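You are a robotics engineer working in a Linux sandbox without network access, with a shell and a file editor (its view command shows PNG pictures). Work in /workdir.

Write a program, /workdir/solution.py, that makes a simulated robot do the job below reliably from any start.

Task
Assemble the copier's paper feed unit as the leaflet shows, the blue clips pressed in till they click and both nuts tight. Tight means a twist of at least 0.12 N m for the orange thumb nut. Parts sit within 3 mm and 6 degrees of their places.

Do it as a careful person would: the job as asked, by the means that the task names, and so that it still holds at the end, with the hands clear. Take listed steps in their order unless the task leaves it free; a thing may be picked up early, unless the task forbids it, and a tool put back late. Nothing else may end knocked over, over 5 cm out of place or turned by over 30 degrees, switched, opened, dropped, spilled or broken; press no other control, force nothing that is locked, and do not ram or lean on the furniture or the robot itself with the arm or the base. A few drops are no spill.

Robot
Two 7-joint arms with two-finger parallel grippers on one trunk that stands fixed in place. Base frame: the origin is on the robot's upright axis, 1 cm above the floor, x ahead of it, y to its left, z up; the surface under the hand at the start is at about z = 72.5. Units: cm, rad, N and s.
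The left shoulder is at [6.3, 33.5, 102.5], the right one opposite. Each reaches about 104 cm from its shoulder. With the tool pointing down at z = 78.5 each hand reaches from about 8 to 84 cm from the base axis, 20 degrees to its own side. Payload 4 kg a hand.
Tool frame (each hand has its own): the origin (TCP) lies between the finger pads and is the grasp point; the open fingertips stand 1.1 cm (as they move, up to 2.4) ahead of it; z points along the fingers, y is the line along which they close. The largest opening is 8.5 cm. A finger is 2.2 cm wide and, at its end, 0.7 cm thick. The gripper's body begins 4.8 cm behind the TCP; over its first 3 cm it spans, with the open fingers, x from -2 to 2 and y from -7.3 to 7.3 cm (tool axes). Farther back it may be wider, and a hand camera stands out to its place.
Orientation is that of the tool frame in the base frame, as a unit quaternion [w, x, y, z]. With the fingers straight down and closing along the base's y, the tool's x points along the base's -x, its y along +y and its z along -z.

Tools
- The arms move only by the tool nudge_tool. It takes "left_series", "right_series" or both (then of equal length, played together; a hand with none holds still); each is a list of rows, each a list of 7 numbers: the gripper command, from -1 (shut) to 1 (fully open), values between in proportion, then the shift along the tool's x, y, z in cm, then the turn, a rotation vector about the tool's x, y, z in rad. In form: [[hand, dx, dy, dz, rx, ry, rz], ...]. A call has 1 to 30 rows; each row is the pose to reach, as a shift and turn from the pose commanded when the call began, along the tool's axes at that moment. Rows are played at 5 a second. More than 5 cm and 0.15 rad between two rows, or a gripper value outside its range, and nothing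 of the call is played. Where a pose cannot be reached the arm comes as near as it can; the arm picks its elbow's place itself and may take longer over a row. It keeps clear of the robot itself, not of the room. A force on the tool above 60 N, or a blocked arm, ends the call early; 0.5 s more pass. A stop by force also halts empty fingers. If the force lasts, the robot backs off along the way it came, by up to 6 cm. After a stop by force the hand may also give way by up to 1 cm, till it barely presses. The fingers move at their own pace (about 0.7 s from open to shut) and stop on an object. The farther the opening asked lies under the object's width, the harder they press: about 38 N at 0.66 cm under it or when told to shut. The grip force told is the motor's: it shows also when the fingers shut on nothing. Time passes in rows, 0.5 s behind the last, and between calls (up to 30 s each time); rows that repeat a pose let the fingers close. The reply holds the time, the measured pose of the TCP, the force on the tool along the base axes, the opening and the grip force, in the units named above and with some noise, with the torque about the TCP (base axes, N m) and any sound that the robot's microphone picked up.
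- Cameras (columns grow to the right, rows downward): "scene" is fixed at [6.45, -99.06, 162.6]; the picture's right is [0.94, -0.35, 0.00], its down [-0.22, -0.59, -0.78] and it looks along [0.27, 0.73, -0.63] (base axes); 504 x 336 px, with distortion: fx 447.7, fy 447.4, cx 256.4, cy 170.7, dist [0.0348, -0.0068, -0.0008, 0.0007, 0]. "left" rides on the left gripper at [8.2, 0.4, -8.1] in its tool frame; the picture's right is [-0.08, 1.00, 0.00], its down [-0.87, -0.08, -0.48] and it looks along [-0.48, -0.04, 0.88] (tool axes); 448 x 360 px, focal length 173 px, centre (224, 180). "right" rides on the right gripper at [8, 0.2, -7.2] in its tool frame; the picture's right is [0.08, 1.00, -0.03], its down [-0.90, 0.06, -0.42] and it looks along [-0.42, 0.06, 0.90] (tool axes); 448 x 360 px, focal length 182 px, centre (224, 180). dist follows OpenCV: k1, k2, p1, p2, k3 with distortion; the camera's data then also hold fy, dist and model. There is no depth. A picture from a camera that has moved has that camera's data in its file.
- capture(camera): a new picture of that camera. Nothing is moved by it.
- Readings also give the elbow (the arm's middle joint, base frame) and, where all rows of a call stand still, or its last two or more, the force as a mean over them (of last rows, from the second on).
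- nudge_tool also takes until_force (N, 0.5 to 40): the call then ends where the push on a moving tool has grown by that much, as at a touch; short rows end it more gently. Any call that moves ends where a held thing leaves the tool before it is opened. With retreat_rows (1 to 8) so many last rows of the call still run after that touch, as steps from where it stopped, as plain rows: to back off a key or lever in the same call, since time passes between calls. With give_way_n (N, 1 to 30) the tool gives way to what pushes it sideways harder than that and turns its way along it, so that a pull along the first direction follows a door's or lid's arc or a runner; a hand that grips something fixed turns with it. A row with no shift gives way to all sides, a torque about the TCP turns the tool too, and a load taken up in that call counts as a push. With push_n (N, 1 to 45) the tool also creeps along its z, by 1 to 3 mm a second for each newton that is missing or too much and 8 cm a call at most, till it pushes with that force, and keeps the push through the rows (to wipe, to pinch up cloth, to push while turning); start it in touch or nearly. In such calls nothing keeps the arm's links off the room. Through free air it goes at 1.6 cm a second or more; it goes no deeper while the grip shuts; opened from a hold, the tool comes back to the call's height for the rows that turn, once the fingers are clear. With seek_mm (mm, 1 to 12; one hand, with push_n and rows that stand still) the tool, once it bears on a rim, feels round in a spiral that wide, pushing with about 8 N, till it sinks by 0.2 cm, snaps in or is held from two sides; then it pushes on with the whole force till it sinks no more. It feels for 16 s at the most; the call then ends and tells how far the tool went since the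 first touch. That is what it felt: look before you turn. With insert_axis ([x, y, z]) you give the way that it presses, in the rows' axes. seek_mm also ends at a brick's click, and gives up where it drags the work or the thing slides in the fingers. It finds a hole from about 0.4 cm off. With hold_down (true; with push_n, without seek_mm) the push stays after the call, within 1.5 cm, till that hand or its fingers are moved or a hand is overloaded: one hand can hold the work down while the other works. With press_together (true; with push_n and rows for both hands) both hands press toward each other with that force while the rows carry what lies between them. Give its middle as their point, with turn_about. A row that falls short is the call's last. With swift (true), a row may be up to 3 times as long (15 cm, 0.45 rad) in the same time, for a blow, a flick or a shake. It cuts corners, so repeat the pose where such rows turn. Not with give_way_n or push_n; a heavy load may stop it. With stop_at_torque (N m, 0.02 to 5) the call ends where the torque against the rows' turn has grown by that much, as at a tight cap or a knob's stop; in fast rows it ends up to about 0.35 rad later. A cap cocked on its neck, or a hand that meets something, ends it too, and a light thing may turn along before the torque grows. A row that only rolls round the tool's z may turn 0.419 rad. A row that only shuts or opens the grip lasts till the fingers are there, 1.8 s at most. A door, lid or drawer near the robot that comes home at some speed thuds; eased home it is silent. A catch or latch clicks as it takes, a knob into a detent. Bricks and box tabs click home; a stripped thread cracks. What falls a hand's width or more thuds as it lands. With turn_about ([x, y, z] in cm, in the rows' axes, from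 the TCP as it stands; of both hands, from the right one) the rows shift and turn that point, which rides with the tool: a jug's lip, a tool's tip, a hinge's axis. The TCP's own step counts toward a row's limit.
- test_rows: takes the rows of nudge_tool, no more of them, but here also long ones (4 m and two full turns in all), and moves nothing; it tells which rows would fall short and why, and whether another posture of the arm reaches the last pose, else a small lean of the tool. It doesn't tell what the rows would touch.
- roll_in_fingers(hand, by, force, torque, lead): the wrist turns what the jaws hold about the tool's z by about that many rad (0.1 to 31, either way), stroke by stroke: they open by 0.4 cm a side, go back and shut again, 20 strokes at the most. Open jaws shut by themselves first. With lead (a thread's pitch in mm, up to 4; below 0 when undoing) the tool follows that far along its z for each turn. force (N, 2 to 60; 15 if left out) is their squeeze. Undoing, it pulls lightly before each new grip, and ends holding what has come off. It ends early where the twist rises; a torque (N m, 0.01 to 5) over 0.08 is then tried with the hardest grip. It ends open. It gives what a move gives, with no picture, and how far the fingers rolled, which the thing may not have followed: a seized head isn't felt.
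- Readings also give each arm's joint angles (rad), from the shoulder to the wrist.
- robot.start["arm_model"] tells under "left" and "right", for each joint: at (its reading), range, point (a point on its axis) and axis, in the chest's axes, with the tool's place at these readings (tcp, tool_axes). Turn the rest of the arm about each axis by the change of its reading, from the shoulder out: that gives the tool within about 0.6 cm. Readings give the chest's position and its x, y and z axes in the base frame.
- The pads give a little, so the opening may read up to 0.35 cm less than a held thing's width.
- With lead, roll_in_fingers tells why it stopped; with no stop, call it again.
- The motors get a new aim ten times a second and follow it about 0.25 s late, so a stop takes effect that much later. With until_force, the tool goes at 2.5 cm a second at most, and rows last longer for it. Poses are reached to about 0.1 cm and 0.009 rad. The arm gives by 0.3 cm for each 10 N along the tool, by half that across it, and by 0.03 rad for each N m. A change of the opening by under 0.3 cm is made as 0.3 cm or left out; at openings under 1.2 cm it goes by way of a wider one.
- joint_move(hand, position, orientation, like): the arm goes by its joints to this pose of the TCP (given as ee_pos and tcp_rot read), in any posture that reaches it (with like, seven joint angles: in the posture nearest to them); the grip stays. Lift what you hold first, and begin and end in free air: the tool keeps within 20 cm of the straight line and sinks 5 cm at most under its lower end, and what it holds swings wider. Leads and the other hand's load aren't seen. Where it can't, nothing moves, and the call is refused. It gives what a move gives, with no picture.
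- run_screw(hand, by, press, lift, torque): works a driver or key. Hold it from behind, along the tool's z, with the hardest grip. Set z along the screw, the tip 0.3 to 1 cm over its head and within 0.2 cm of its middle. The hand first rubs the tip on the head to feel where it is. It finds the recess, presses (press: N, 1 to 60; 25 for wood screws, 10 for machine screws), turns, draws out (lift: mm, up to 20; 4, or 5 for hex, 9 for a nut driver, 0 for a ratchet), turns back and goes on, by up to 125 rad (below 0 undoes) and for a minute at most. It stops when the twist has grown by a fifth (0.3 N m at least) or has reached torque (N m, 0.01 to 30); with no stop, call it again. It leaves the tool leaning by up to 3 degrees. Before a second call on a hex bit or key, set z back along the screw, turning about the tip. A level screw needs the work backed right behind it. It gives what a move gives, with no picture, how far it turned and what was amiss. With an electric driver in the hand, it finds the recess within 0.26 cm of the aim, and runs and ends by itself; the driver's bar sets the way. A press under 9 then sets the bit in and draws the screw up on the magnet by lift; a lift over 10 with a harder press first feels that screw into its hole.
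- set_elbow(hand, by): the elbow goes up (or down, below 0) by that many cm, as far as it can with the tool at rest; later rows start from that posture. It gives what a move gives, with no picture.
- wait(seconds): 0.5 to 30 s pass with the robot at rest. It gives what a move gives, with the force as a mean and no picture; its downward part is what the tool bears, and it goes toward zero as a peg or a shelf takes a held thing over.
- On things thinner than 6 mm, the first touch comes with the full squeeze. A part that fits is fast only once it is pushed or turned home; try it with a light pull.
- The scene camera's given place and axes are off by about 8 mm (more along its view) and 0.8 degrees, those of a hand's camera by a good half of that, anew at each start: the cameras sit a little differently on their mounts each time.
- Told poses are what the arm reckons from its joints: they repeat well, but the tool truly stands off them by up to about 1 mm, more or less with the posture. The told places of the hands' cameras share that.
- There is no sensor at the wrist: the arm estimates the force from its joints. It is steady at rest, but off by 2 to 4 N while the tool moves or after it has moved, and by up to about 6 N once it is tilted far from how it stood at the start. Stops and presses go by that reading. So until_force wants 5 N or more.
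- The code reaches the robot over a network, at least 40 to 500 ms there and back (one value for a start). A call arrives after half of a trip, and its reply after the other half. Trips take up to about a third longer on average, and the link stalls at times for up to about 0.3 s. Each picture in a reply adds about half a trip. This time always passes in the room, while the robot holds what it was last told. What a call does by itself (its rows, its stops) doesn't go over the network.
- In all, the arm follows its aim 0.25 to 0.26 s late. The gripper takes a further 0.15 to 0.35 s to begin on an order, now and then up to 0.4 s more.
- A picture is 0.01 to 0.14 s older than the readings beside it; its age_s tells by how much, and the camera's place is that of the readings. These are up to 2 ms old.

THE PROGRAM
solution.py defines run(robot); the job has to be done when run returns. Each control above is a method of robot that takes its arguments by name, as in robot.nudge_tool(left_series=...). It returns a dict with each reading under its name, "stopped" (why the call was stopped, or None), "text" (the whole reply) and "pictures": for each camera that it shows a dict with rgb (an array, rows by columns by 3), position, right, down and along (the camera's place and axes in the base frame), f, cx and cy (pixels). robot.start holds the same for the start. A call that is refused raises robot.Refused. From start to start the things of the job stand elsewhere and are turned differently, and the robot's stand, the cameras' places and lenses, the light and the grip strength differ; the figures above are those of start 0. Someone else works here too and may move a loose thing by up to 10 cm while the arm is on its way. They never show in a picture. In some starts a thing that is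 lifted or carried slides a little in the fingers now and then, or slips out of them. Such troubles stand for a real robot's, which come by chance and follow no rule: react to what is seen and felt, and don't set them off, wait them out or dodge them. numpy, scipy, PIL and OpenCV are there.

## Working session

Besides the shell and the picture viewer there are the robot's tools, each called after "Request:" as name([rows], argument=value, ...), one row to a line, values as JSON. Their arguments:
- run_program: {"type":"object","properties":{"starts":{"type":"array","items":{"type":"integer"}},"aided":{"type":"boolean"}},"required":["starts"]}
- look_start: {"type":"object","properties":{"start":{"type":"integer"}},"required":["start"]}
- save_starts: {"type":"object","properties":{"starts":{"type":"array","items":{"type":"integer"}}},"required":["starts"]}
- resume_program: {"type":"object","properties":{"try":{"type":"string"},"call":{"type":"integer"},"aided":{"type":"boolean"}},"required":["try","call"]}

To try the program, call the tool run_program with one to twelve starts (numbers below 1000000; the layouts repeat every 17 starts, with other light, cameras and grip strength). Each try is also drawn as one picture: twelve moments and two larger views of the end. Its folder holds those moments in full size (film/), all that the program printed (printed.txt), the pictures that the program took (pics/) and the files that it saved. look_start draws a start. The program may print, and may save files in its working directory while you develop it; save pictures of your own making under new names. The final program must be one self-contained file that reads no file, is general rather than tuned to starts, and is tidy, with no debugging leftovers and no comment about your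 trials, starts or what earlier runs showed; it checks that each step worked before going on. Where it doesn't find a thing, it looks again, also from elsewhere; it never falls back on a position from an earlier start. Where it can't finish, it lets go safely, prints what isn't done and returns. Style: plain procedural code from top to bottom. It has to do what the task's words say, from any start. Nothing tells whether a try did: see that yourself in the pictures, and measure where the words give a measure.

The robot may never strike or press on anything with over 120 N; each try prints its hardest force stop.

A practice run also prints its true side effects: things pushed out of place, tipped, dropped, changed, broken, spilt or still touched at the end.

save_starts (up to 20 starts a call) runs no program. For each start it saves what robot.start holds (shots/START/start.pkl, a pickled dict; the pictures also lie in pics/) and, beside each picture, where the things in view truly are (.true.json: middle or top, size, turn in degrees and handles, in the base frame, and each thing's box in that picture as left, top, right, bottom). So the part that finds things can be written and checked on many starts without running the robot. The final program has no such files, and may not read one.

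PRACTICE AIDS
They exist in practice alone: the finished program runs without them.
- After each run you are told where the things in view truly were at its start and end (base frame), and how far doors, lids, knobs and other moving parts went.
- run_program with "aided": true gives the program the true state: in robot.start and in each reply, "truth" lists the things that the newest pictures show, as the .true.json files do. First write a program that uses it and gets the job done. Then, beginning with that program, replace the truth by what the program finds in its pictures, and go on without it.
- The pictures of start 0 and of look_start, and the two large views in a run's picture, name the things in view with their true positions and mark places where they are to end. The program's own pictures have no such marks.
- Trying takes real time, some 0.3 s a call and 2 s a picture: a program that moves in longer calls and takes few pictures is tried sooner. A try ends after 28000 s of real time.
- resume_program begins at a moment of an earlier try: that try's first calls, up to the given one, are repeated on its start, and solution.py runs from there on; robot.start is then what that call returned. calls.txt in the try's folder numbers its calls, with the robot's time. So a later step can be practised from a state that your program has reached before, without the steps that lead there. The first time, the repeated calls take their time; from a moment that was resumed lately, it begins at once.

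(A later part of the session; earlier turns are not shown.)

View /workdir/tmp/a.png

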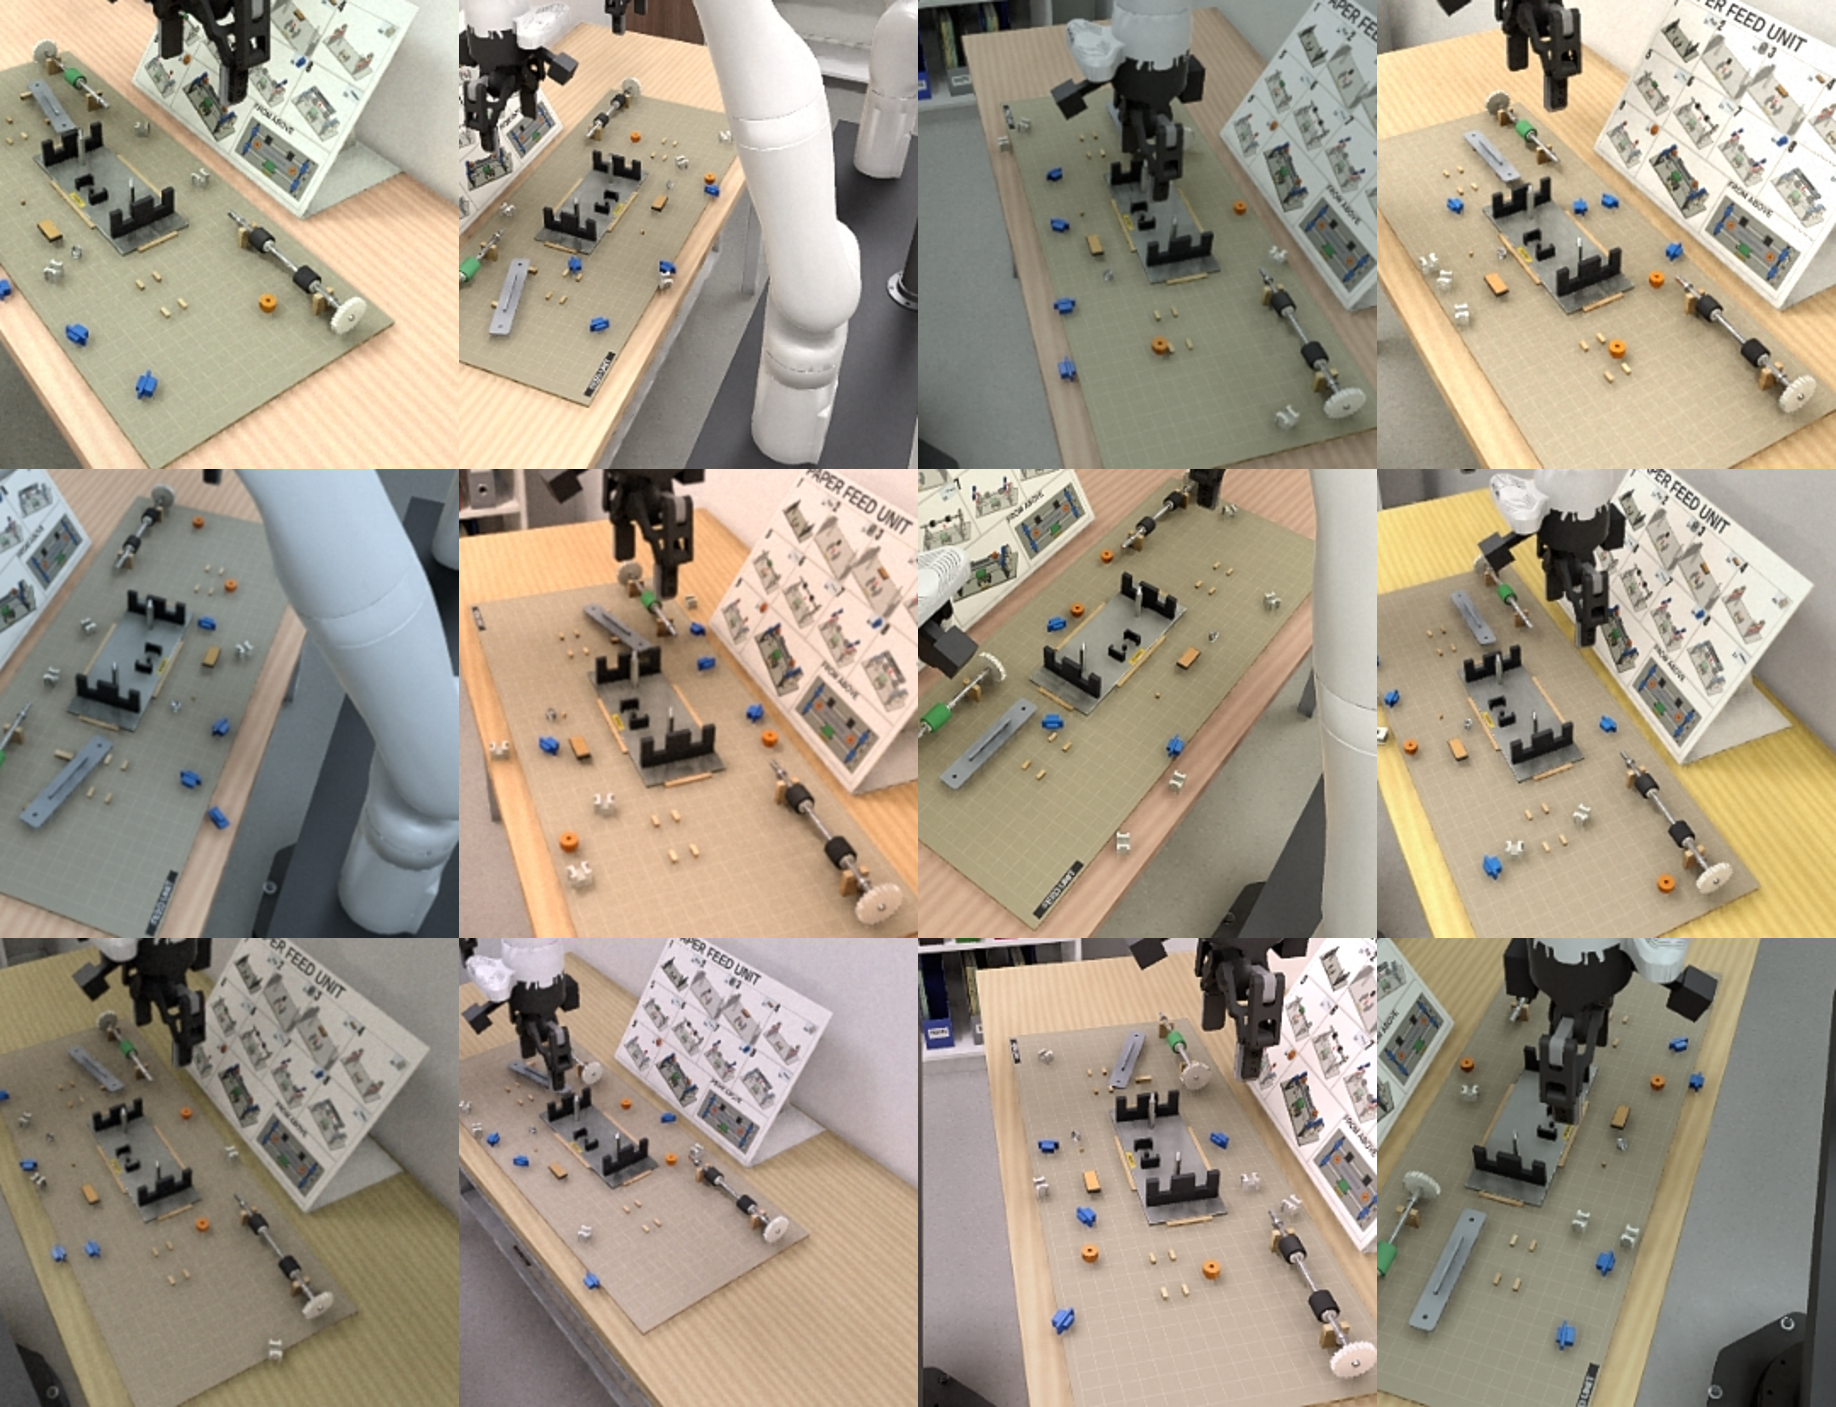

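```bash
cd /workdir && mkdir -p dev && cat > dev/base0.py <<'E'
import numpy as np, pickle, time, os
from scipy.spatial.transform import Rotation as Rot
S={}
def unit(v): v=np.asarray(v,float); return v/np.linalg.norm(v)
def q2R(q): return Rot.from_quat([q[1],q[2],q[3],q[0]]).as_matrix()
def R2q(R): q=Rot.from_matrix(R).as_quat(); return [float(q[3]),float(q[0]),float(q[1]),float(q[2])]
def rv(v): return Rot.from_rotvec(np.asarray(v,float)).as_matrix()
def Rz(a): return rv([0,0,a])
DOWN=np.diag([-1.,1,-1])
def init(robot):
    S['robot']=robot; S['r']=robot.start; S['n']=0
    for h in ('left','right'):
        S[h]=dict(p=np.array(robot.start[h+'_ee_pos'],float),R=q2R(robot.start[h+'_tcp_rot']),g=1.0)
def pose(h):
    r=S['r']; return np.array(r[h+'_ee_pos'],float),q2R(r[h+'_tcp_rot'])
def go(h,p=None,R=None,w=None,step=4.0,rstep=0.14,hold=0,**kw):
    s=S[h]; p=s['p'] if p is None else np.asarray(p,float); R=s['R'] if R is None else R
    if w is not None: s['g']=float(np.clip(w/8.5*2-1,-1,1))
    while True:
        d=s['R'].T@(p-s['p']); a=Rot.from_matrix(s['R'].T@R).as_rotvec()
        n=max(1,int(np.ceil(max(np.linalg.norm(d)/step,np.linalg.norm(a)/rstep))))
        m=min(n,30-hold,20)
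        rows=[[s['g'],*(d*k/n).tolist(),*(a*k/n).tolist()] for k in range(1,m+1)]
        if m==n: rows+=[rows[-1]]*hold
        r=S['robot'].nudge_tool(**{h+'_series':rows},**kw); S['r']=r
        s['p']=s['p']+s['R']@(d*m/n); s['R']=s['R']@rv(a*m/n)
        if r['stopped'] or kw.get('push_n'):
            s['p'],s['R']=pose(h); return r
        if m==n: return r
def snap(h,name):
    r=S['robot'].capture(camera=h)
    pic=r['pictures'][h]
    pickle.dump(dict(pic=pic,truth=r.get('truth'),pose=pose(h),w=S['r'][h+'_gripper_width']),open(name+'.pkl','wb'))
    return pic
def cam_mount(h):
    pic=S['robot'].start['pictures'][h]; st=S['robot'].start
    p=np.array(st[h+'_ee_pos']); R=q2R(st[h+'_tcp_rot'])
    C=np.array([pic['right'],pic['down'],pic['along']]).T
    u,_,vt=np.linalg.svd(C); C=u@vt
    return R.T@(np.array(pic['position'])-p),R.T@C
def cam_pose(h,target,along,down,dist):
    c,C=cam_mount(h)
    z=unit(along); y=unit(np.array(down)-z*np.dot(down,z)); x=np.cross(y,z)
    R=np.array([x,y,z]).T@C.T
    return np.array(target)-z*dist-R@c,R
def ray(pic,u,v):
    return np.array(pic['along'])+np.array(pic['right'])*(u-pic['cx'])/pic['f']+np.array(pic['down'])*(v-pic['cy'])/pic['f']
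def onz(pic,u,v,z):
    d=ray(pic,u,v); o=np.array(pic['position']); return o+d*(z-o[2])/d[2]
E
cat > dev/e1.py <<'E'
def run(robot):
    init(robot)
    print(os.getcwd(), os.listdir('.'), os.cpu_count())
    print([m for m in dir(robot) if not m.startswith('_')])
    pic=robot.start['pictures']['right']
    a=onz(pic,208,232,72.6); b=onz(pic,373,226,72.6)
    print(a,b)
    ex=unit(b-a); ex[2]=0; fw=np.cross(ex,[0,0,1]); 
    th=np.radians(58)
    up=fw*np.cos(th)+np.array([0,0,1])*np.sin(th); n=fw*np.sin(th)-np.array([0,0,1])*np.cos(th)
    mid=(a+b)/2
    t=time.time()
    r=go('left',[45,50,105])
    print(time.time()-t, r.keys(), r['text'], r['pictures'].keys())
    p,R=cam_pose('right',mid+up*19,n,[0,0,1],24); go('right',p,R); snap('right','all')
    k=0
    for j,v in enumerate([24,15.5,7.5]):
        for u in ([14,0,-14] if j%2==0 else [-14,0,14]):
            p,R=cam_pose('right',mid+up*v+ex*u*0.75,n,[0,0,1],15.5); t=time.time(); r=go('right',p,R); t1=time.time(); snap('right',f'l{j}_{u}')
            print(t1-t,time.time()-t1,r['stopped'],pose('right')[0]-p)
    r=robot.capture(camera='scene'); print(r.keys(), r['text'])
    for t in r['truth']: print(t)
E
cat dev/base0.py dev/e1.py > solution.py
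```

```text
(no output)
```

Request:
run_program(starts=[0], aided=true)

```text
start 0: the program ran to its end; ended at 23 s after 22 calls; force stops 0; side effects: none; picture: runs/003_start0/film.png
truly, at the start (base frame, cm): pad spring middle [42.1, 3.9, 73.7], turned 156.0 degrees; cork separation pad middle [41.3, -5.4, 74.2], turned -84.0 degrees; white bearing middle [34.9, -2.3, 74.0], turned 171.0 degrees; white bearing middle [46.3, 20.3, 74.0], turned -160.0 degrees; white bearing middle [37.6, -9.5, 74.0], turned -149.0 degrees; white bearing middle [38.2, -32.0, 74.0], turned -6.0 degrees; green pick roller shaft middle [57.8, 26.0, 75.8], turned -84.0 degrees; black transport roller shaft middle [63.5, -25.7, 75.8], turned -84.0 degrees; paper guide middle [51.1, 25.0, 74.6], turned -91.0 degrees; blue bearing clip middle [32.9, 12.5, 73.8], turned 41.0 degrees; blue bearing clip middle [38.3, 4.0, 73.8], turned 144.0 degrees; blue bearing clip middle [42.2, -34.9, 73.8], turned -105.0 degrees; orange thumb nut middle [58.5, 5.8, 73.8], turned 35.0 degrees; orange thumb nut middle [40.0, -20.9, 73.8], turned -166.0 degrees; feed unit frame middle [51.5, -0.4, 76.4], turned -84.0 degrees; feed unit job board middle [50.1, -0.6, 74.3], turned -84.0 degrees
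truly, at the end (base frame, cm): pad spring middle [42.1, 3.9, 73.7], turned 156.0 degrees; cork separation pad middle [41.3, -5.4, 74.2], turned -84.0 degrees; white bearing middle [34.9, -2.3, 74.0], turned 171.0 degrees; white bearing middle [46.3, 20.3, 74.0], turned -160.0 degrees; white bearing middle [37.6, -9.5, 74.0], turned -149.0 degrees; white bearing middle [38.2, -32.0, 74.0], turned -6.0 degrees; green pick roller shaft middle [57.8, 26.0, 75.8], turned -84.0 degrees; black transport roller shaft middle [63.5, -25.7, 75.8], turned -84.0 degrees; paper guide middle [51.1, 25.0, 74.6], turned -91.0 degrees; blue bearing clip middle [38.3, 4.0, 73.8], turned 144.0 degrees; blue bearing clip middle [42.2, -34.9, 73.8], turned -105.0 degrees; orange thumb nut middle [58.5, 5.8, 73.8], turned 35.0 degrees; orange thumb nut middle [40.0, -20.9, 73.8], turned -166.0 degrees; feed unit leaflet middle [79.7, 0.0, 85.8], turned -84.0 degrees; feed unit frame middle [51.5, -0.4, 76.4], turned -84.0 degrees; feed unit job board middle [50.1, -0.6, 74.3], turned -84.0 degrees
0.325700044631958 None [ 0.04077963 -0.04162724 -0.04623112]
0.6468555927276611 0.2989630699157715 None [-0.0017703   0.05040097 -0.05623112]
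0.6953151226043701 0.3047449588775635 None [ 0.00567978  0.04242918 -0.04623112]
dict_keys(['stopped', 'text', 'taken', 'truth', 'pictures']) taken
{'name': 'pad spring', 'centre': [42.1, 3.9, 73.7], 'size': [1.3, 1.3, 1.2], 'yaw': 156.0, 'tilt': 0, 'foot_top_z': [73.1, 74.3]}
{'name': 'cork separation pad', 'centre': [41.3, -5.4, 74.2], 'size': [3.9, 1.7, 0.6], 'yaw': -84.0, 'tilt': 0, 'foot_top_z': [73.9, 74.5]}
{'name': 'white bearing', 'centre': [34.9, -2.3, 74.0], 'size': [1.5, 2.1, 1.7], 'yaw': 171.0, 'tilt': 0, 'foot_top_z': [73.1, 74.9]}
{'name': 'white bearing', 'centre': [46.3, 20.3, 74.0], 'size': [1.5, 2.1, 1.7], 'yaw': -160.0, 'tilt': 0, 'foot_top_z': [73.1, 74.9]}
{'name': 'white bearing', 'centre': [37.6, -9.5, 74.0], 'size': [1.5, 2.1, 1.7], 'yaw': -149.0, 'tilt': 0, 'foot_top_z': [73.1, 74.9]}
{'name': 'white bearing', 'centre': [38.2, -32.0, 74.0], 'size': [1.5, 2.1, 1.7], 'yaw': -6.0, 'tilt': 0, 'foot_top_z': [73.1, 74.9]}
{'name': 'green pick roller shaft', 'centre': [57.8, 26.0, 75.8], 'size': [21.8, 4.5, 4.5], 'yaw': -84.0, 'tilt': 9, 'foot_top_z': [73.2, 78.4]}
{'name': 'black transport roller shaft', 'centre': [63.5, -25.7, 75.8], 'size': [21.8, 4.5, 4.5], 'yaw': -84.0, 'tilt': 9, 'foot_top_z': [73.2, 78.4]}
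{'name': 'paper guide', 'centre': [51.1, 25.0, 74.6], 'size': [15.9, 2.9, 1.2], 'yaw': -91.0, 'tilt': 0, 'foot_top_z': [74.0, 75.2]}
{'name': 'blue bearing clip', 'centre': [38.3, 4.0, 73.8], 'size': [1.4, 2.9, 1.9], 'yaw': 144.0, 'tilt': 96, 'foot_top_z': [73.0, 74.6]}
{'name': 'blue bearing clip', 'centre': [42.2, -34.9, 73.8], 'size': [1.4, 2.9, 1.9], 'yaw': -105.0, 'tilt': 96, 'foot_top_z': [73.0, 74.6]}
{'name': 'orange thumb nut', 'centre': [58.5, 5.8, 73.8], 'size': [1.9, 1.9, 1.5], 'yaw': 35.0, 'tilt': 0, 'foot_top_z': [73.1, 74.6]}
{'name': 'orange thumb nut', 'centre': [40.0, -20.9, 73.8], 'size': [1.9, 1.9, 1.5], 'yaw': -166.0, 'tilt': 0, 'foot_top_z': [73.1, 74.6]}
{'name': 'feed unit leaflet', 'centre': [79.7, 0.0, 85.8], 'size': [42.0, 19.3, 26.5], 'yaw': -84.0, 'tilt': 0, 'foot_top_z': [72.5, 99.1]}
{'name': 'feed unit frame', 'centre': [51.5, -0.4, 76.4], 'size': [24.8, 10.1, 6.5], 'yaw': -84.0, 'tilt': 0, 'foot_top_z': [73.1, 79.6]}
{'name': 'feed unit job board', 'centre': [50.1, -0.6, 74.3], 'size': [77.7, 33.0, 3.5], 'yaw': -84.0, 'tilt': 0, 'foot_top_z': [72.5, 76.0]}
```

```bash
cd /workdir && ls -R runs/003_start0 | head -70; head -c 2500 runs/003_start0/printed.txt; head -8 runs/003_start0/calls.txt | cut -c1-200
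cat > tmp/pk.py <<'E'
import sys,pickle,numpy as np
from PIL import Image, ImageDraw
# pk.py out scale cols rot files...  (file[:l,t,r,b])
out=sys.argv[1]; s=float(sys.argv[2]); cols=int(sys.argv[3]); rot=int(sys.argv[4])
ims=[]
for f in sys.argv[5:]:
    box=None
    if ':' in f:
        f,b=f.split(':'); box=tuple(map(int,b.split(',')))
    if f.endswith('pkl'):
        d=pickle.load(open(f,'rb')); im=Image.fromarray(np.asarray((d['pic'] if 'pic' in d else d)['rgb']))
    else: im=Image.open(f).convert('RGB')
    if box: im=im.crop(box)
    if rot: im=im.rotate(rot,expand=True)
    im=im.resize((int(im.width*s),int(im.height*s)),Image.BICUBIC)
    ImageDraw.Draw(im).text((3,3),f.split('/')[-1],fill=(255,0,0))
    ims.append(im)
w=max(i.width for i in ims); h=max(i.height for i in ims)
rows=(len(ims)+cols-1)//cols
o=Image.new('RGB',(w*cols,h*rows))
for k,i in enumerate(ims): o.paste(i,((k%cols)*w,(k//cols)*h))
o.save(out)
E
python3 tmp/pk.py tmp/a.png 3 1 180 runs/003_start0/all.pkl
```

```text
runs/003_start0:
all.pkl
calls.txt
film
film.png
l0_-14.pkl
l0_0.pkl
l0_14.pkl
l1_-14.pkl
l1_0.pkl
l1_14.pkl
l2_-14.pkl
l2_0.pkl
l2_14.pkl
pics
printed.txt
solution.py

runs/003_start0/film:
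00_0s.png
01_5s.png
02_5s.png
03_11s.png
04_11s.png
05_17s.png
06_17s.png
07_22s.png
08_22s.png
09_23s.png
10_23s.png
11_23s.png

runs/003_start0/pics:
000_left.json
000_left.png
000_right.json
000_right.png
000_scene.json
000_scene.png
004_right.json
004_right.png
006_right.json
006_right.png
008_right.json
008_right.png
011_right.json
011_right.png
013_right.json
013_right.png
015_right.json
015_right.png
018_right.json
018_right.png
020_right.json
020_right.png
022_right.json
022_right.png
024_right.json
024_right.png
026_scene.json
026_scene.png
/workdir/runs/003_start0 ['.link', 'solution.py', 'printed.txt', 'pics'] 2
['Refused', 'start']
[ 71.77024229 -21.9633385   72.6       ] [67.90763668 18.30604041 72.6       ]
1.2584991455078125 dict_keys(['stopped', 'text', 'clock', 'left_ee_pos', 'left_tcp_rot', 'left_wrist_force', 'left_wrist_torque', 'left_gripper_width', 'left_gripper_force', 'left_joint angles', 'left_elbow', 'right_ee_pos', 'right_tcp_rot', 'right_wrist_force', 'right_wrist_torque', 'right_gripper_width', 'right_gripper_force', 'right_joint angles', 'right_elbow', "left joints allow a turn about the tool's z of", 'chest position', 'chest axes', 'truth', 'pictures']) clock: 2.4
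left_ee_pos: [45.07, 49.96, 105.01]
left_tcp_rot: [0.0, 0.002, 1.0, 0.001]
left_wrist_force: [1.7, 0.5, 0.6]
left_wrist_torque: [-0.06, 0.3, 0.09]
left_gripper_width: 8.51
left_gripper_force: 0.0
left_joint angles: [0.367, 0.447, 1.189, 1.532, -0.415, 1.443, -2.299]
left_elbow: [23.8, 27.21, 140.2]
right_ee_pos: [49.88, -21.64, 99.83]
right_tcp_rot: [0.0, 0.0, 1.0, 0.0]
right_wrist_force: [-0.1, -0.4, -0.3]
right_wrist_torque: [-0.07, -0.08, -0.11]
right_gripper_width: 8.51
right_gripper_force: 0.1
right_joint angles: [-0.311, 0.536, -0.901, 1.513, 0.429, 1.3, 2.503]
right_elbow: [25.81, -40.2, 138.89]
left joints allow a turn about the tool's z of: [5.76, -1.396]
chest position: [-0.01, 0.03, 102.48]
chest axes: [[1.0, 0.0, 0.0], [0.0, 1.0, 0.0], [0.0, 0.0, 1.0]] dict_keys([])
1.1039915084838867 0.40033984184265137 None [-0.01294067 -0.13648091 -0.0590247 ]
1.1804773807525635 0.34038305282592773 None [ 0.04450941  0.0755473  -0.0390247 ]
0.7724990844726562 0.49237704277038574 None [ 0.05195948  0.0475755  -0.0090247 ]
1.007336139678955 0.35248327255249023 None [ 0.00569418  0.01765164 -0.00061588]
0.6707680225372314 0.3476684093475342 None [ 0.0582441   0.05562343 -0.06061588]
1.0529561042785645 0.4412717819213867 None [ 0.08079403 -0.00640478  0.13938412]
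0.9098684787750244 0.325700044631958 None [ 0.04077963 -0.04162724 -0.04623112]
0.6468555927276611 0.2989630699157715 None [-0.0017703   0.05040097 -0.05623112]
0.6953151226043701 0.3047449588775635 None [ 0.00567978  0.04242918 -0.04623112]
dict_keys(['stopped', 'text', 'taken', 'truth', 'pictures']) taken
{'name': 'pad spring', 'centre': [42.1, 3.9, 73.7], 'size': [1.3, 1.3, 1.2], 'yaw': 156.0, 'tilt': 0, 'foot_top_z': [73.1, 74.3]}
{'name': 'cork separation pad', 'centre': [41.3, -5.4, 74.2], 'size': [3.9, 1.7, 0.6], 'yaw': -84.0, 'tilt': 0, 'foot_top_z':1 2.4 s nudge_tool
2 5.2 s nudge_tool
3 5.3 s capture
4 7.4 s nudge_tool
5 7.6 s capture
6 9.9 s nudge_tool
7 10.0 s capture
8 11.5 s nudge_tool
```

View /workdir/tmp/a.png

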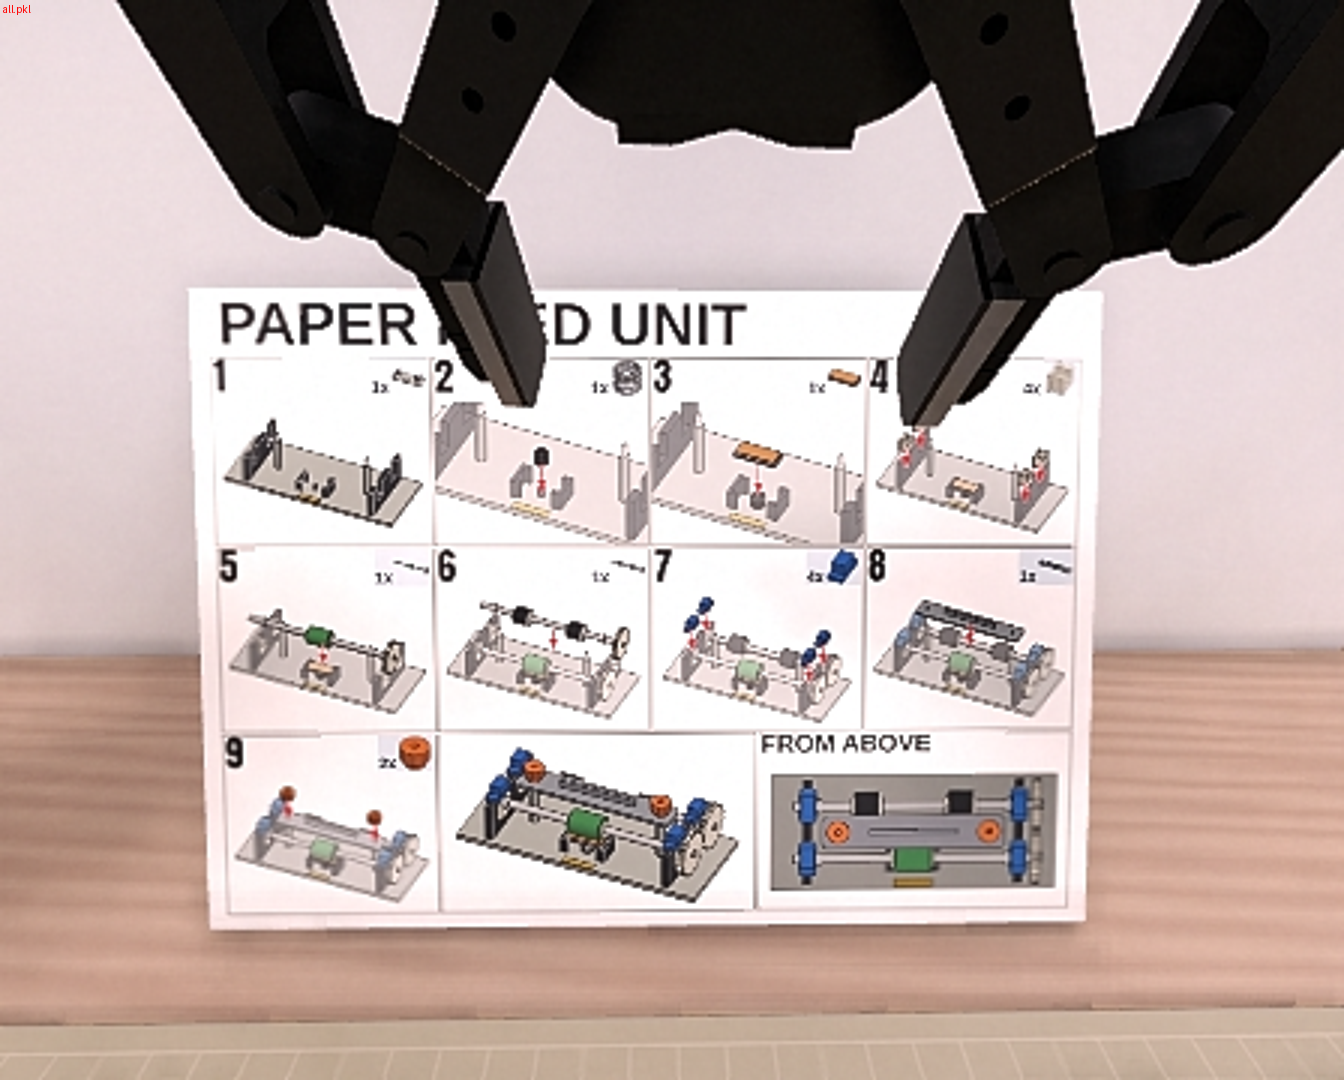

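```bash
cd /workdir && d=runs/003_start0; python3 tmp/pk.py tmp/a.png 4 2 180 $d/l2_-14.pkl:110,90,340,230 $d/l2_0.pkl:110,90,340,230 $d/l1_-14.pkl:110,90,340,230 $d/l0_-14.pkl:110,90,340,230
```

```text
(no output)
```

View /workdir/tmp/a.png

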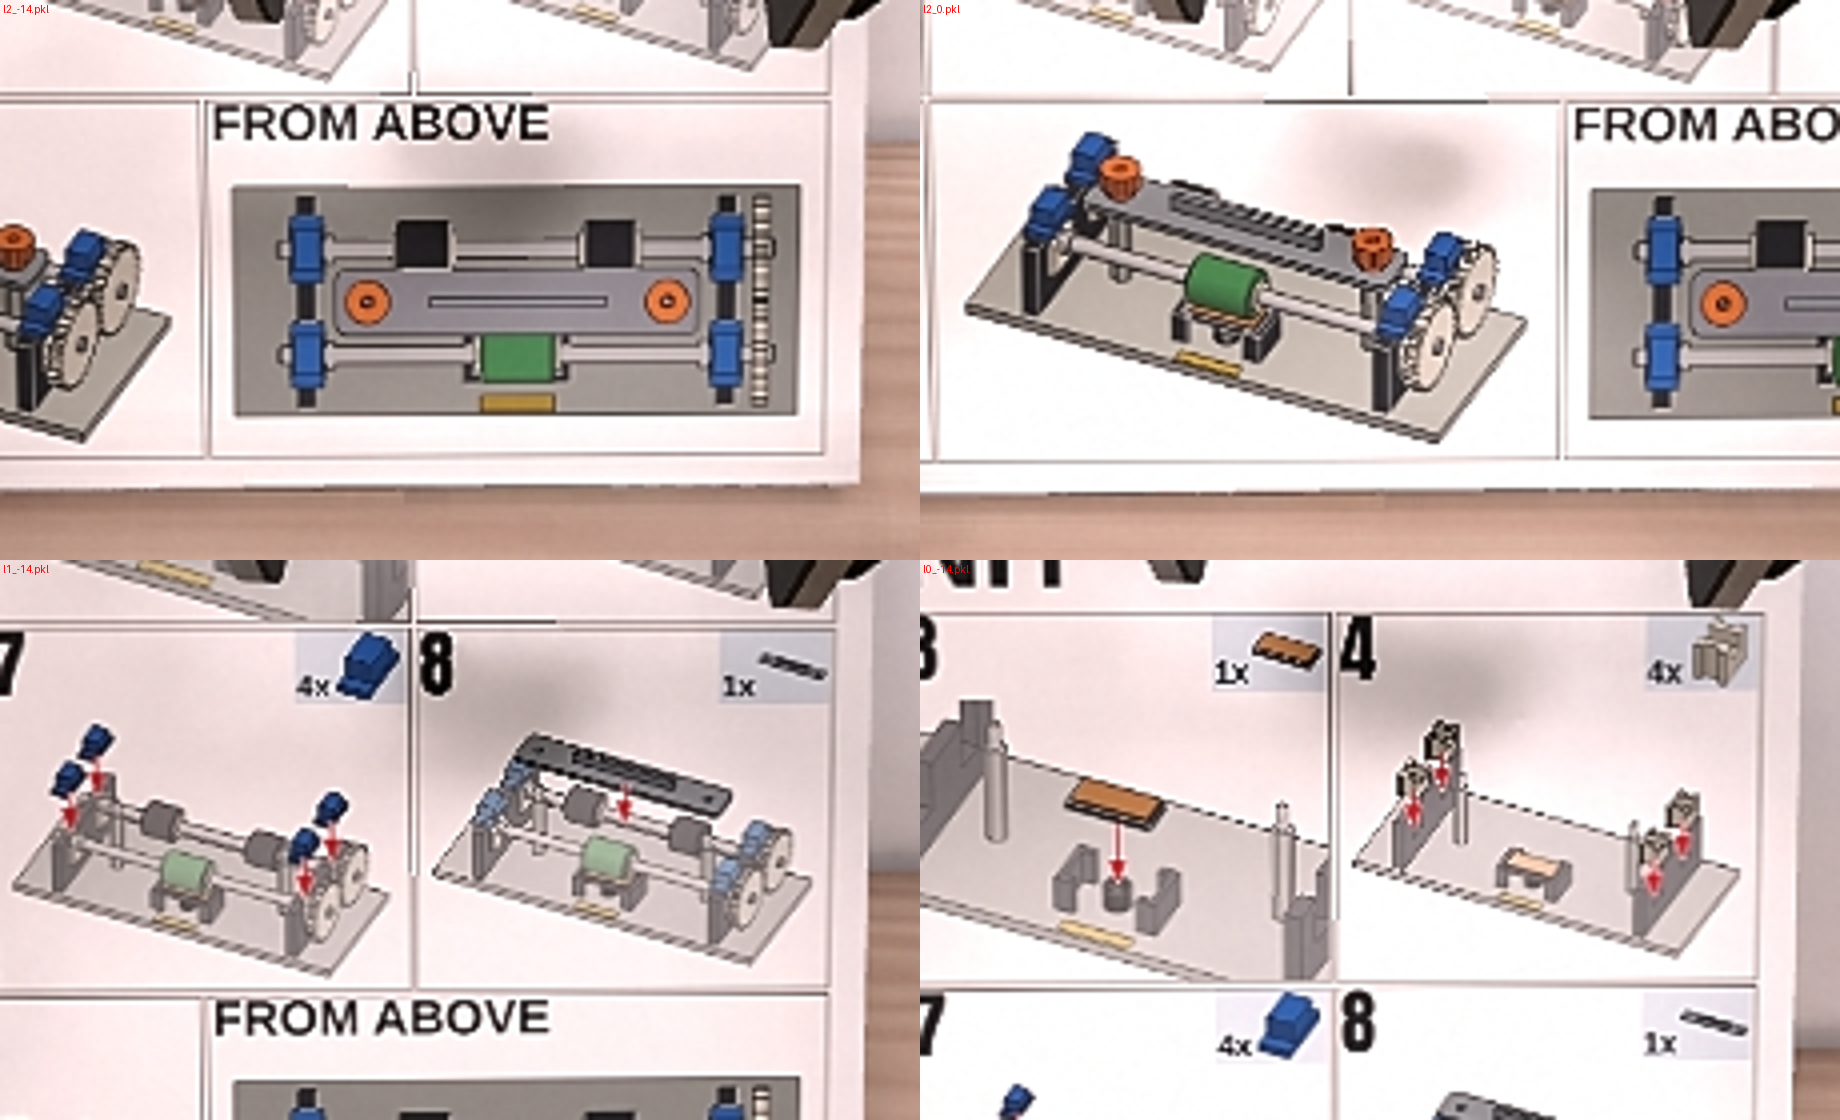

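```bash
cd /workdir && which gcc cc g++ clang; cat > dev/e2.py <<'E'
def view(h,target,az,tilt,elev,dist,name):
    c,C=cam_mount(h)
    R=Rz(np.radians(az))@rv([0,-np.radians(tilt),0])@DOWN
    e=np.radians(elev)
    cam=np.array(target)-dist*(Rz(np.radians(az))@np.array([np.cos(e),0,-np.sin(e)]))
    p=cam-R@c
    cur=S[h]['p']
    go(h,[cur[0],cur[1],max(cur[2],90)])
    go(h,[p[0],p[1],max(p[2],90)],R)
    if np.linalg.norm(pose(h)[0]-S[h]['p'])>0.5 or Rot.from_matrix(pose(h)[1].T@R).magnitude()>0.05:
        print('short',name,S['r']['text'][:300]); S[h]['p'],S[h]['R']=pose(h); return
    r=go(h,p,R,step=2); snap(h,name); print(name,p.round(1),cam.round(1),r['stopped'])
def run(robot):
    init(robot)
    go('left',[40,55,105])
    F=np.array([51.5,-0.4,73.1]); Rf=Rz(np.radians(-84))
    f=lambda x,y,z: F+Rf@np.array([x,y,z])
    for az in (0,45,90,135):
        view('right',[38.2,-32,74],az,45,45,6.5,f'bear_{az}')
        view('right',[42.2,-34.9,73.8],az,45,45,6.5,f'clip_{az}')
    view('right',[38.2,-32,74],-6,65,25,7,f'bear_lo0')
    view('right',[38.2,-32,74],84,65,25,7,f'bear_lo90')
    view('right',[38.2,-32,74],84,10,90,8,f'bear_top')
    view('right',[42.2,-34.9,73.8],84,10,90,8.5,f'clip_top')
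    view('right',[40,-20.9,73.8],0,65,25,7,f'nut_lo')
    view('right',[40,-20.9,73.8],0,20,70,7.5,f'nut_top')
    view('right',[41.3,-5.4,74.2],6,65,27,8.5,f'pad_lo')
    view('right',[41.3,-5.4,74.2],96,65,27,8.5,f'pad_lo90')
    view('right',[42.1,3.9,73.7],70,65,33,7,f'spring_lo')
    view('right',[42.1,3.9,73.7],96,20,70,8,f'spring_top')
    view('right',f(0,-2.3,1.5),6,55,40,7,'holder_0')
    view('right',f(0,-2.3,1.5),6,10,90,9,'holder_top')
    view('right',f(9.2,0,4),96,65,25,8,'wall_out')
    view('right',f(9.2,0,4),96,45,50,8,'wall_out2')
    view('right',f(9.2,0,4),50,55,35,9,'wall_50')
    view('right',f(9.2,0,4),6,65,25,10,'wall_0')
    view('right',f(9.2,0,4),96,10,90,11,'wall_top')
    view('right',f(-9.2,0,4),96,55,40,9,'wall_in')
    view('right',f(0,0,4),6,0,90,14,'frame_top')
    view('right',f(0,0,3),6,40,45,15,'frame_45')
    view('right',[63.5,-25.7,75.8],6,0,90,13,'shaft_top')
    view('right',[63.5,-25.7,75.8],6,60,25,13,'shaft_lo')
    view('right',[64.5,-35.7,75.8],96,60,30,8,'shaft_gear')
    go('right',[45,-40,100],DOWN)
    view('left',[57.8,26,75.8],6,0,90,14,'green_top')
    view('left',[57.8,26,75.8],6,60,25,14,'green_lo')
    view('left',[51.1,25,74.6],0,55,30,9,'guide_lo')
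    view('left',[51.1,25,74.6],0,5,90,13,'guide_top')
E
cat dev/base0.py dev/e2.py > solution.py
```

```text
which: no gcc in (/usr/local/sbin:/usr/local/bin:/usr/sbin:/usr/bin:/sbin:/bin)
which: no cc in (/usr/local/sbin:/usr/local/bin:/usr/sbin:/usr/bin:/sbin:/bin)
which: no g++ in (/usr/local/sbin:/usr/local/bin:/usr/sbin:/usr/bin:/sbin:/bin)
which: no clang in (/usr/local/sbin:/usr/local/bin:/usr/sbin:/usr/bin:/sbin:/bin)
```

Request:
run_program(starts=[0], aided=true)

```text
start 0: the program ran to its end; ended at 177 s after 122 calls; force stops 0; side effects: none; picture: runs/004_start0/film.png
truly, at the start (base frame, cm): pad spring middle [42.1, 3.9, 73.7], turned 156.0 degrees; cork separation pad middle [41.3, -5.4, 74.2], turned -84.0 degrees; white bearing middle [34.9, -2.3, 74.0], turned 171.0 degrees; white bearing middle [46.3, 20.3, 74.0], turned -160.0 degrees; white bearing middle [37.6, -9.5, 74.0], turned -149.0 degrees; white bearing middle [38.2, -32.0, 74.0], turned -6.0 degrees; green pick roller shaft middle [57.8, 26.0, 75.8], turned -84.0 degrees; black transport roller shaft middle [63.5, -25.7, 75.8], turned -84.0 degrees; paper guide middle [51.1, 25.0, 74.6], turned -91.0 degrees; blue bearing clip middle [32.9, 12.5, 73.8], turned 41.0 degrees; blue bearing clip middle [38.3, 4.0, 73.8], turned 144.0 degrees; blue bearing clip middle [42.2, -34.9, 73.8], turned -105.0 degrees; orange thumb nut middle [58.5, 5.8, 73.8], turned 35.0 degrees; orange thumb nut middle [40.0, -20.9, 73.8], turned -166.0 degrees; feed unit frame middle [51.5, -0.4, 76.4], turned -84.0 degrees; feed unit job board middle [50.1, -0.6, 74.3], turned -84.0 degrees
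truly, at the end (base frame, cm): pad spring middle [42.1, 3.9, 73.7], turned 156.0 degrees; cork separation pad middle [41.3, -5.4, 74.2], turned -84.0 degrees; white bearing middle [34.9, -2.3, 74.0], turned 171.0 degrees; white bearing middle [46.3, 20.3, 74.0], turned -160.0 degrees; white bearing middle [37.6, -9.5, 74.0], turned -149.0 degrees; white bearing middle [38.2, -32.0, 74.0], turned -6.0 degrees; green pick roller shaft middle [57.8, 26.0, 75.8], turned -84.0 degrees; black transport roller shaft middle [63.5, -25.7, 75.8], turned -84.0 degrees; paper guide middle [51.1, 25.0, 74.6], turned -91.0 degrees; blue bearing clip middle [32.9, 12.5, 73.8], turned 41.0 degrees; blue bearing clip middle [33.2, 28.7, 73.8], turned -97.0 degrees; blue bearing clip middle [38.3, 4.0, 73.8], turned 144.0 degrees; blue bearing clip middle [42.2, -34.9, 73.8], turned -105.0 degrees; orange thumb nut middle [64.3, -1.1, 73.8], turned 33.0 degrees; orange thumb nut middle [40.0, -20.9, 73.8], turned -166.0 degrees; feed unit frame middle [51.5, -0.4, 76.4], turned -84.0 degrees
267, 0.387, 1.21, 1.599, -0.367, 1.408, -2.159]
left_elbow: [22.09, 
nut_top [ 47.5 -21.1  76.9] [ 37.4 -20.9  80.8] None
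pad_lo [43.7 -5.3 82.4] [33.8 -6.2 78.1] None
short pad_lo90 clock: 77.6
left_ee_pos: [39.97, 54.96, 105.01]
left_tcp_rot: [0.0, 0.002, 1.0, 0.0]
left_wrist_force: [-0.4, -0.6, 0.1]
left_wrist_torque: [0.13, -0.13, 0.11]
left_gripper_width: 8.51
left_gripper_force: 0.0
left_joint angles: [0.267, 0.387, 1.21, 1.599, -0.367, 1.408, -2.159]
left_elbow: [22.09, 2
short spring_lo clock: 79.8
left_ee_pos: [39.97, 54.97, 105.01]
left_tcp_rot: [0.0, 0.002, 1.0, 0.0]
left_wrist_force: [-0.4, -0.5, 0.5]
left_wrist_torque: [0.16, -0.1, 0.08]
left_gripper_width: 8.51
left_gripper_force: 0.0
left_joint angles: [0.267, 0.387, 1.21, 1.599, -0.367, 1.408, -2.161]
left_elbow: [22.09, 29
spring_top [41.5 11.2 77.2] [42.4  1.2 81.2] None
short holder_0 clock: 90.0
left_ee_pos: [39.97, 54.97, 105.01]
left_tcp_rot: [0.0, 0.002, 1.0, 0.0]
left_wrist_force: [-0.5, -1.1, 0.9]
left_wrist_torque: [0.17, -0.2, 0.02]
left_gripper_width: 8.51
left_gripper_force: 0.0
left_joint angles: [0.267, 0.387, 1.21, 1.6, -0.367, 1.408, -2.161]
left_elbow: [22.09, 29.6
holder_top [58.4  0.1 77.9] [49.2 -0.6 83.6] None
short wall_out clock: 99.5
left_ee_pos: [39.96, 54.97, 105.01]
left_tcp_rot: [0.0, 0.002, 1.0, 0.0]
left_wrist_force: [0.8, -1.3, 0.8]
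left_wrist_torque: [0.21, 0.09, 0.11]
left_gripper_width: 8.51
left_gripper_force: 0.0
left_joint angles: [0.267, 0.387, 1.21, 1.599, -0.367, 1.408, -2.161]
left_elbow: [22.09, 29.
short wall_out2 clock: 101.2
left_ee_pos: [39.96, 54.97, 105.0]
left_tcp_rot: [0.0, 0.002, 1.0, 0.0]
left_wrist_force: [1.1, -1.3, 0.9]
left_wrist_torque: [0.21, 0.11, 0.11]
left_gripper_width: 8.51
left_gripper_force: 0.0
left_joint angles: [0.267, 0.387, 1.21, 1.599, -0.367, 1.408, -2.161]
left_elbow: [22.09, 29.
wall_50 [54.7 -7.2 84.8] [ 47.7 -15.2  82.3] None
wall_0 [53.4 -9.6 85.6] [ 43.4 -10.5  81.3] None
wall_top [51.7 -0.3 82.4] [52.5 -9.5 88.1] None
wall_in [50.3 12.4 85.4] [51.3  1.9 82.9] None
frame_top [59.6  0.3 83.9] [51.5 -0.4 91.1] None
frame_45 [51.8 -0.6 86.4] [41.  -1.5 86.7] None
shaft_top [ 71.6 -25.   81.6] [ 63.5 -25.7  88.8] None
shaft_lo [ 62.  -26.   84.7] [ 51.8 -26.9  81.3] None
shaft_gear [ 64.3 -32.3  83.2] [ 65.2 -42.6  79.8] None
green_top [66.  26.6 81.6] [57.8 26.  89.8] None
green_lo [56.3 25.6 84.8] [45.2 24.7 81.7] None
guide_lo [54.7 24.7 81.2] [43.3 25.  79.1] None
guide_top [60.  24.7 80.2] [51.1 25.  87.6] None
```

```bash
cd /workdir && d=runs/004_start0; ls $d/*.pkl | xargs -n1 basename | tr '\n' ' '; cat > tmp/pc.py <<'E'
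import sys,pickle,numpy as np
from PIL import Image, ImageDraw
# pc.py out size cols x,y,z radius_cm files...
out=sys.argv[1]; N=int(sys.argv[2]); cols=int(sys.argv[3])
ims=[]
for f in sys.argv[4:]:
    if not f.endswith('pkl'):
        v=list(map(float,f.split(','))); P=np.array(v[:3]); rad=v[3]; continue
    try: d=pickle.load(open(f,'rb'))
    except FileNotFoundError: continue
    p=d['pic'] if 'pic' in d else d
    q=P-p['position']; z=q@p['along']; u=p['cx']+p['f']*(q@p['right'])/z; v=p['cy']+p['f']*(q@p['down'])/z; r=rad*p['f']/z
    im=Image.fromarray(p['rgb']).crop((int(u-r),int(v-r),int(u+r),int(v+r))).rotate(180).resize((N,N),Image.BICUBIC)
    ImageDraw.Draw(im).text((3,3),f.split('/')[-1],fill=(255,0,0)); ims.append(im)
rows=(len(ims)+cols-1)//cols
o=Image.new('RGB',(N*cols,N*rows))
for k,i in enumerate(ims): o.paste(i,((k%cols)*N,(k//cols)*N))
o.save(out)
E
python3 tmp/pc.py tmp/a.png 380 4 38.2,-32,74,2 $d/bear*.pkl 42.2,-34.9,73.8,2.2 $d/clip*.pkl 40,-20.9,73.8,2 $d/nut*.pkl 41.3,-5.4,74.2,2.6 $d/pad*.pkl 42.1,3.9,73.7,2.5 $d/spring*.pkl
```

```text
bear_135.pkl bear_90.pkl bear_lo90.pkl bear_top.pkl clip_135.pkl clip_45.pkl clip_90.pkl clip_top.pkl frame_45.pkl frame_top.pkl green_lo.pkl green_top.pkl guide_lo.pkl guide_top.pkl holder_top.pkl nut_top.pkl pad_lo.pkl shaft_gear.pkl shaft_lo.pkl shaft_top.pkl spring_top.pkl wall_0.pkl wall_50.pkl wall_in.pkl wall_top.pkl 
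```

View /workdir/tmp/a.png

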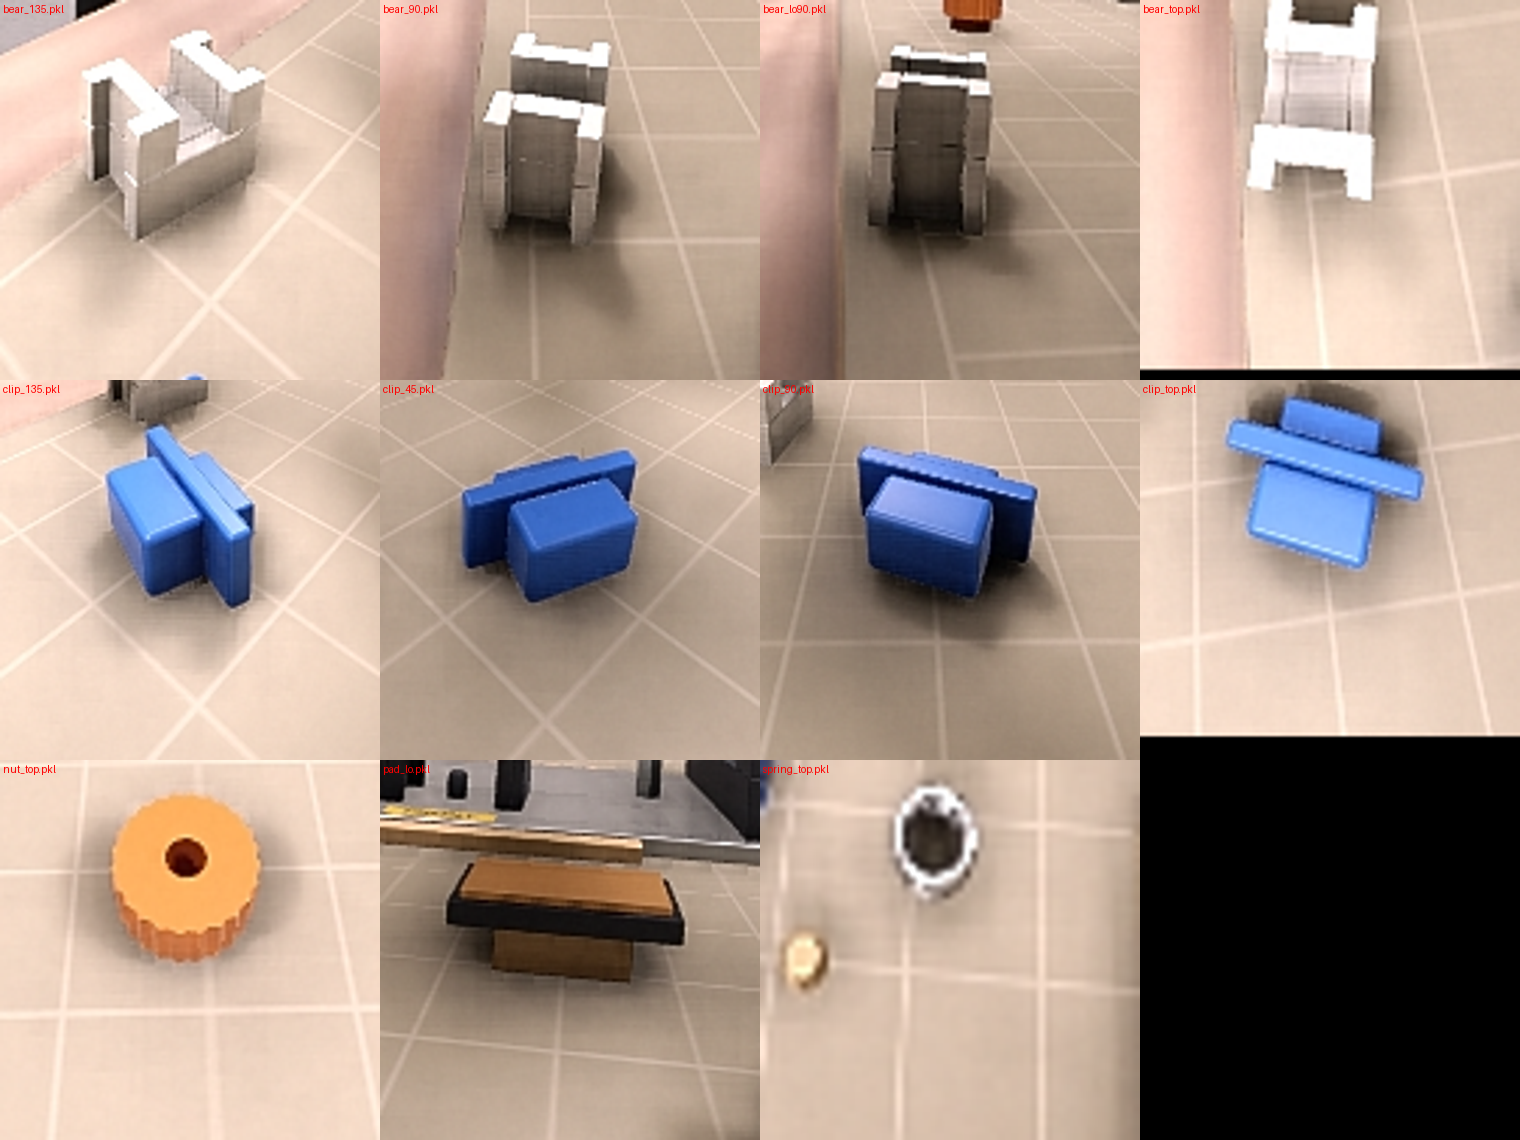

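```bash
cd /workdir && d=runs/004_start0; python3 tmp/pk.py tmp/a.png 2 2 180 $d/wall_0.pkl:0,0,448,230 $d/wall_50.pkl:0,0,448,230 $d/wall_in.pkl:0,0,448,230 $d/wall_top.pkl:0,0,448,230 $d/frame_45.pkl:0,0,448,230 $d/holder_top.pkl:0,0,448,230;  python3 tmp/pk.py tmp/b.png 2 2 180 $d/shaft_lo.pkl:0,0,448,200 $d/shaft_gear.pkl:0,0,448,200 $d/green_lo.pkl:0,0,448,200 $d/guide_lo.pkl:0,0,448,200 $d/guide_top.pkl:0,0,448,200 $d/spring_top.pkl:0,0,448,200
```

```text
(no output)
```

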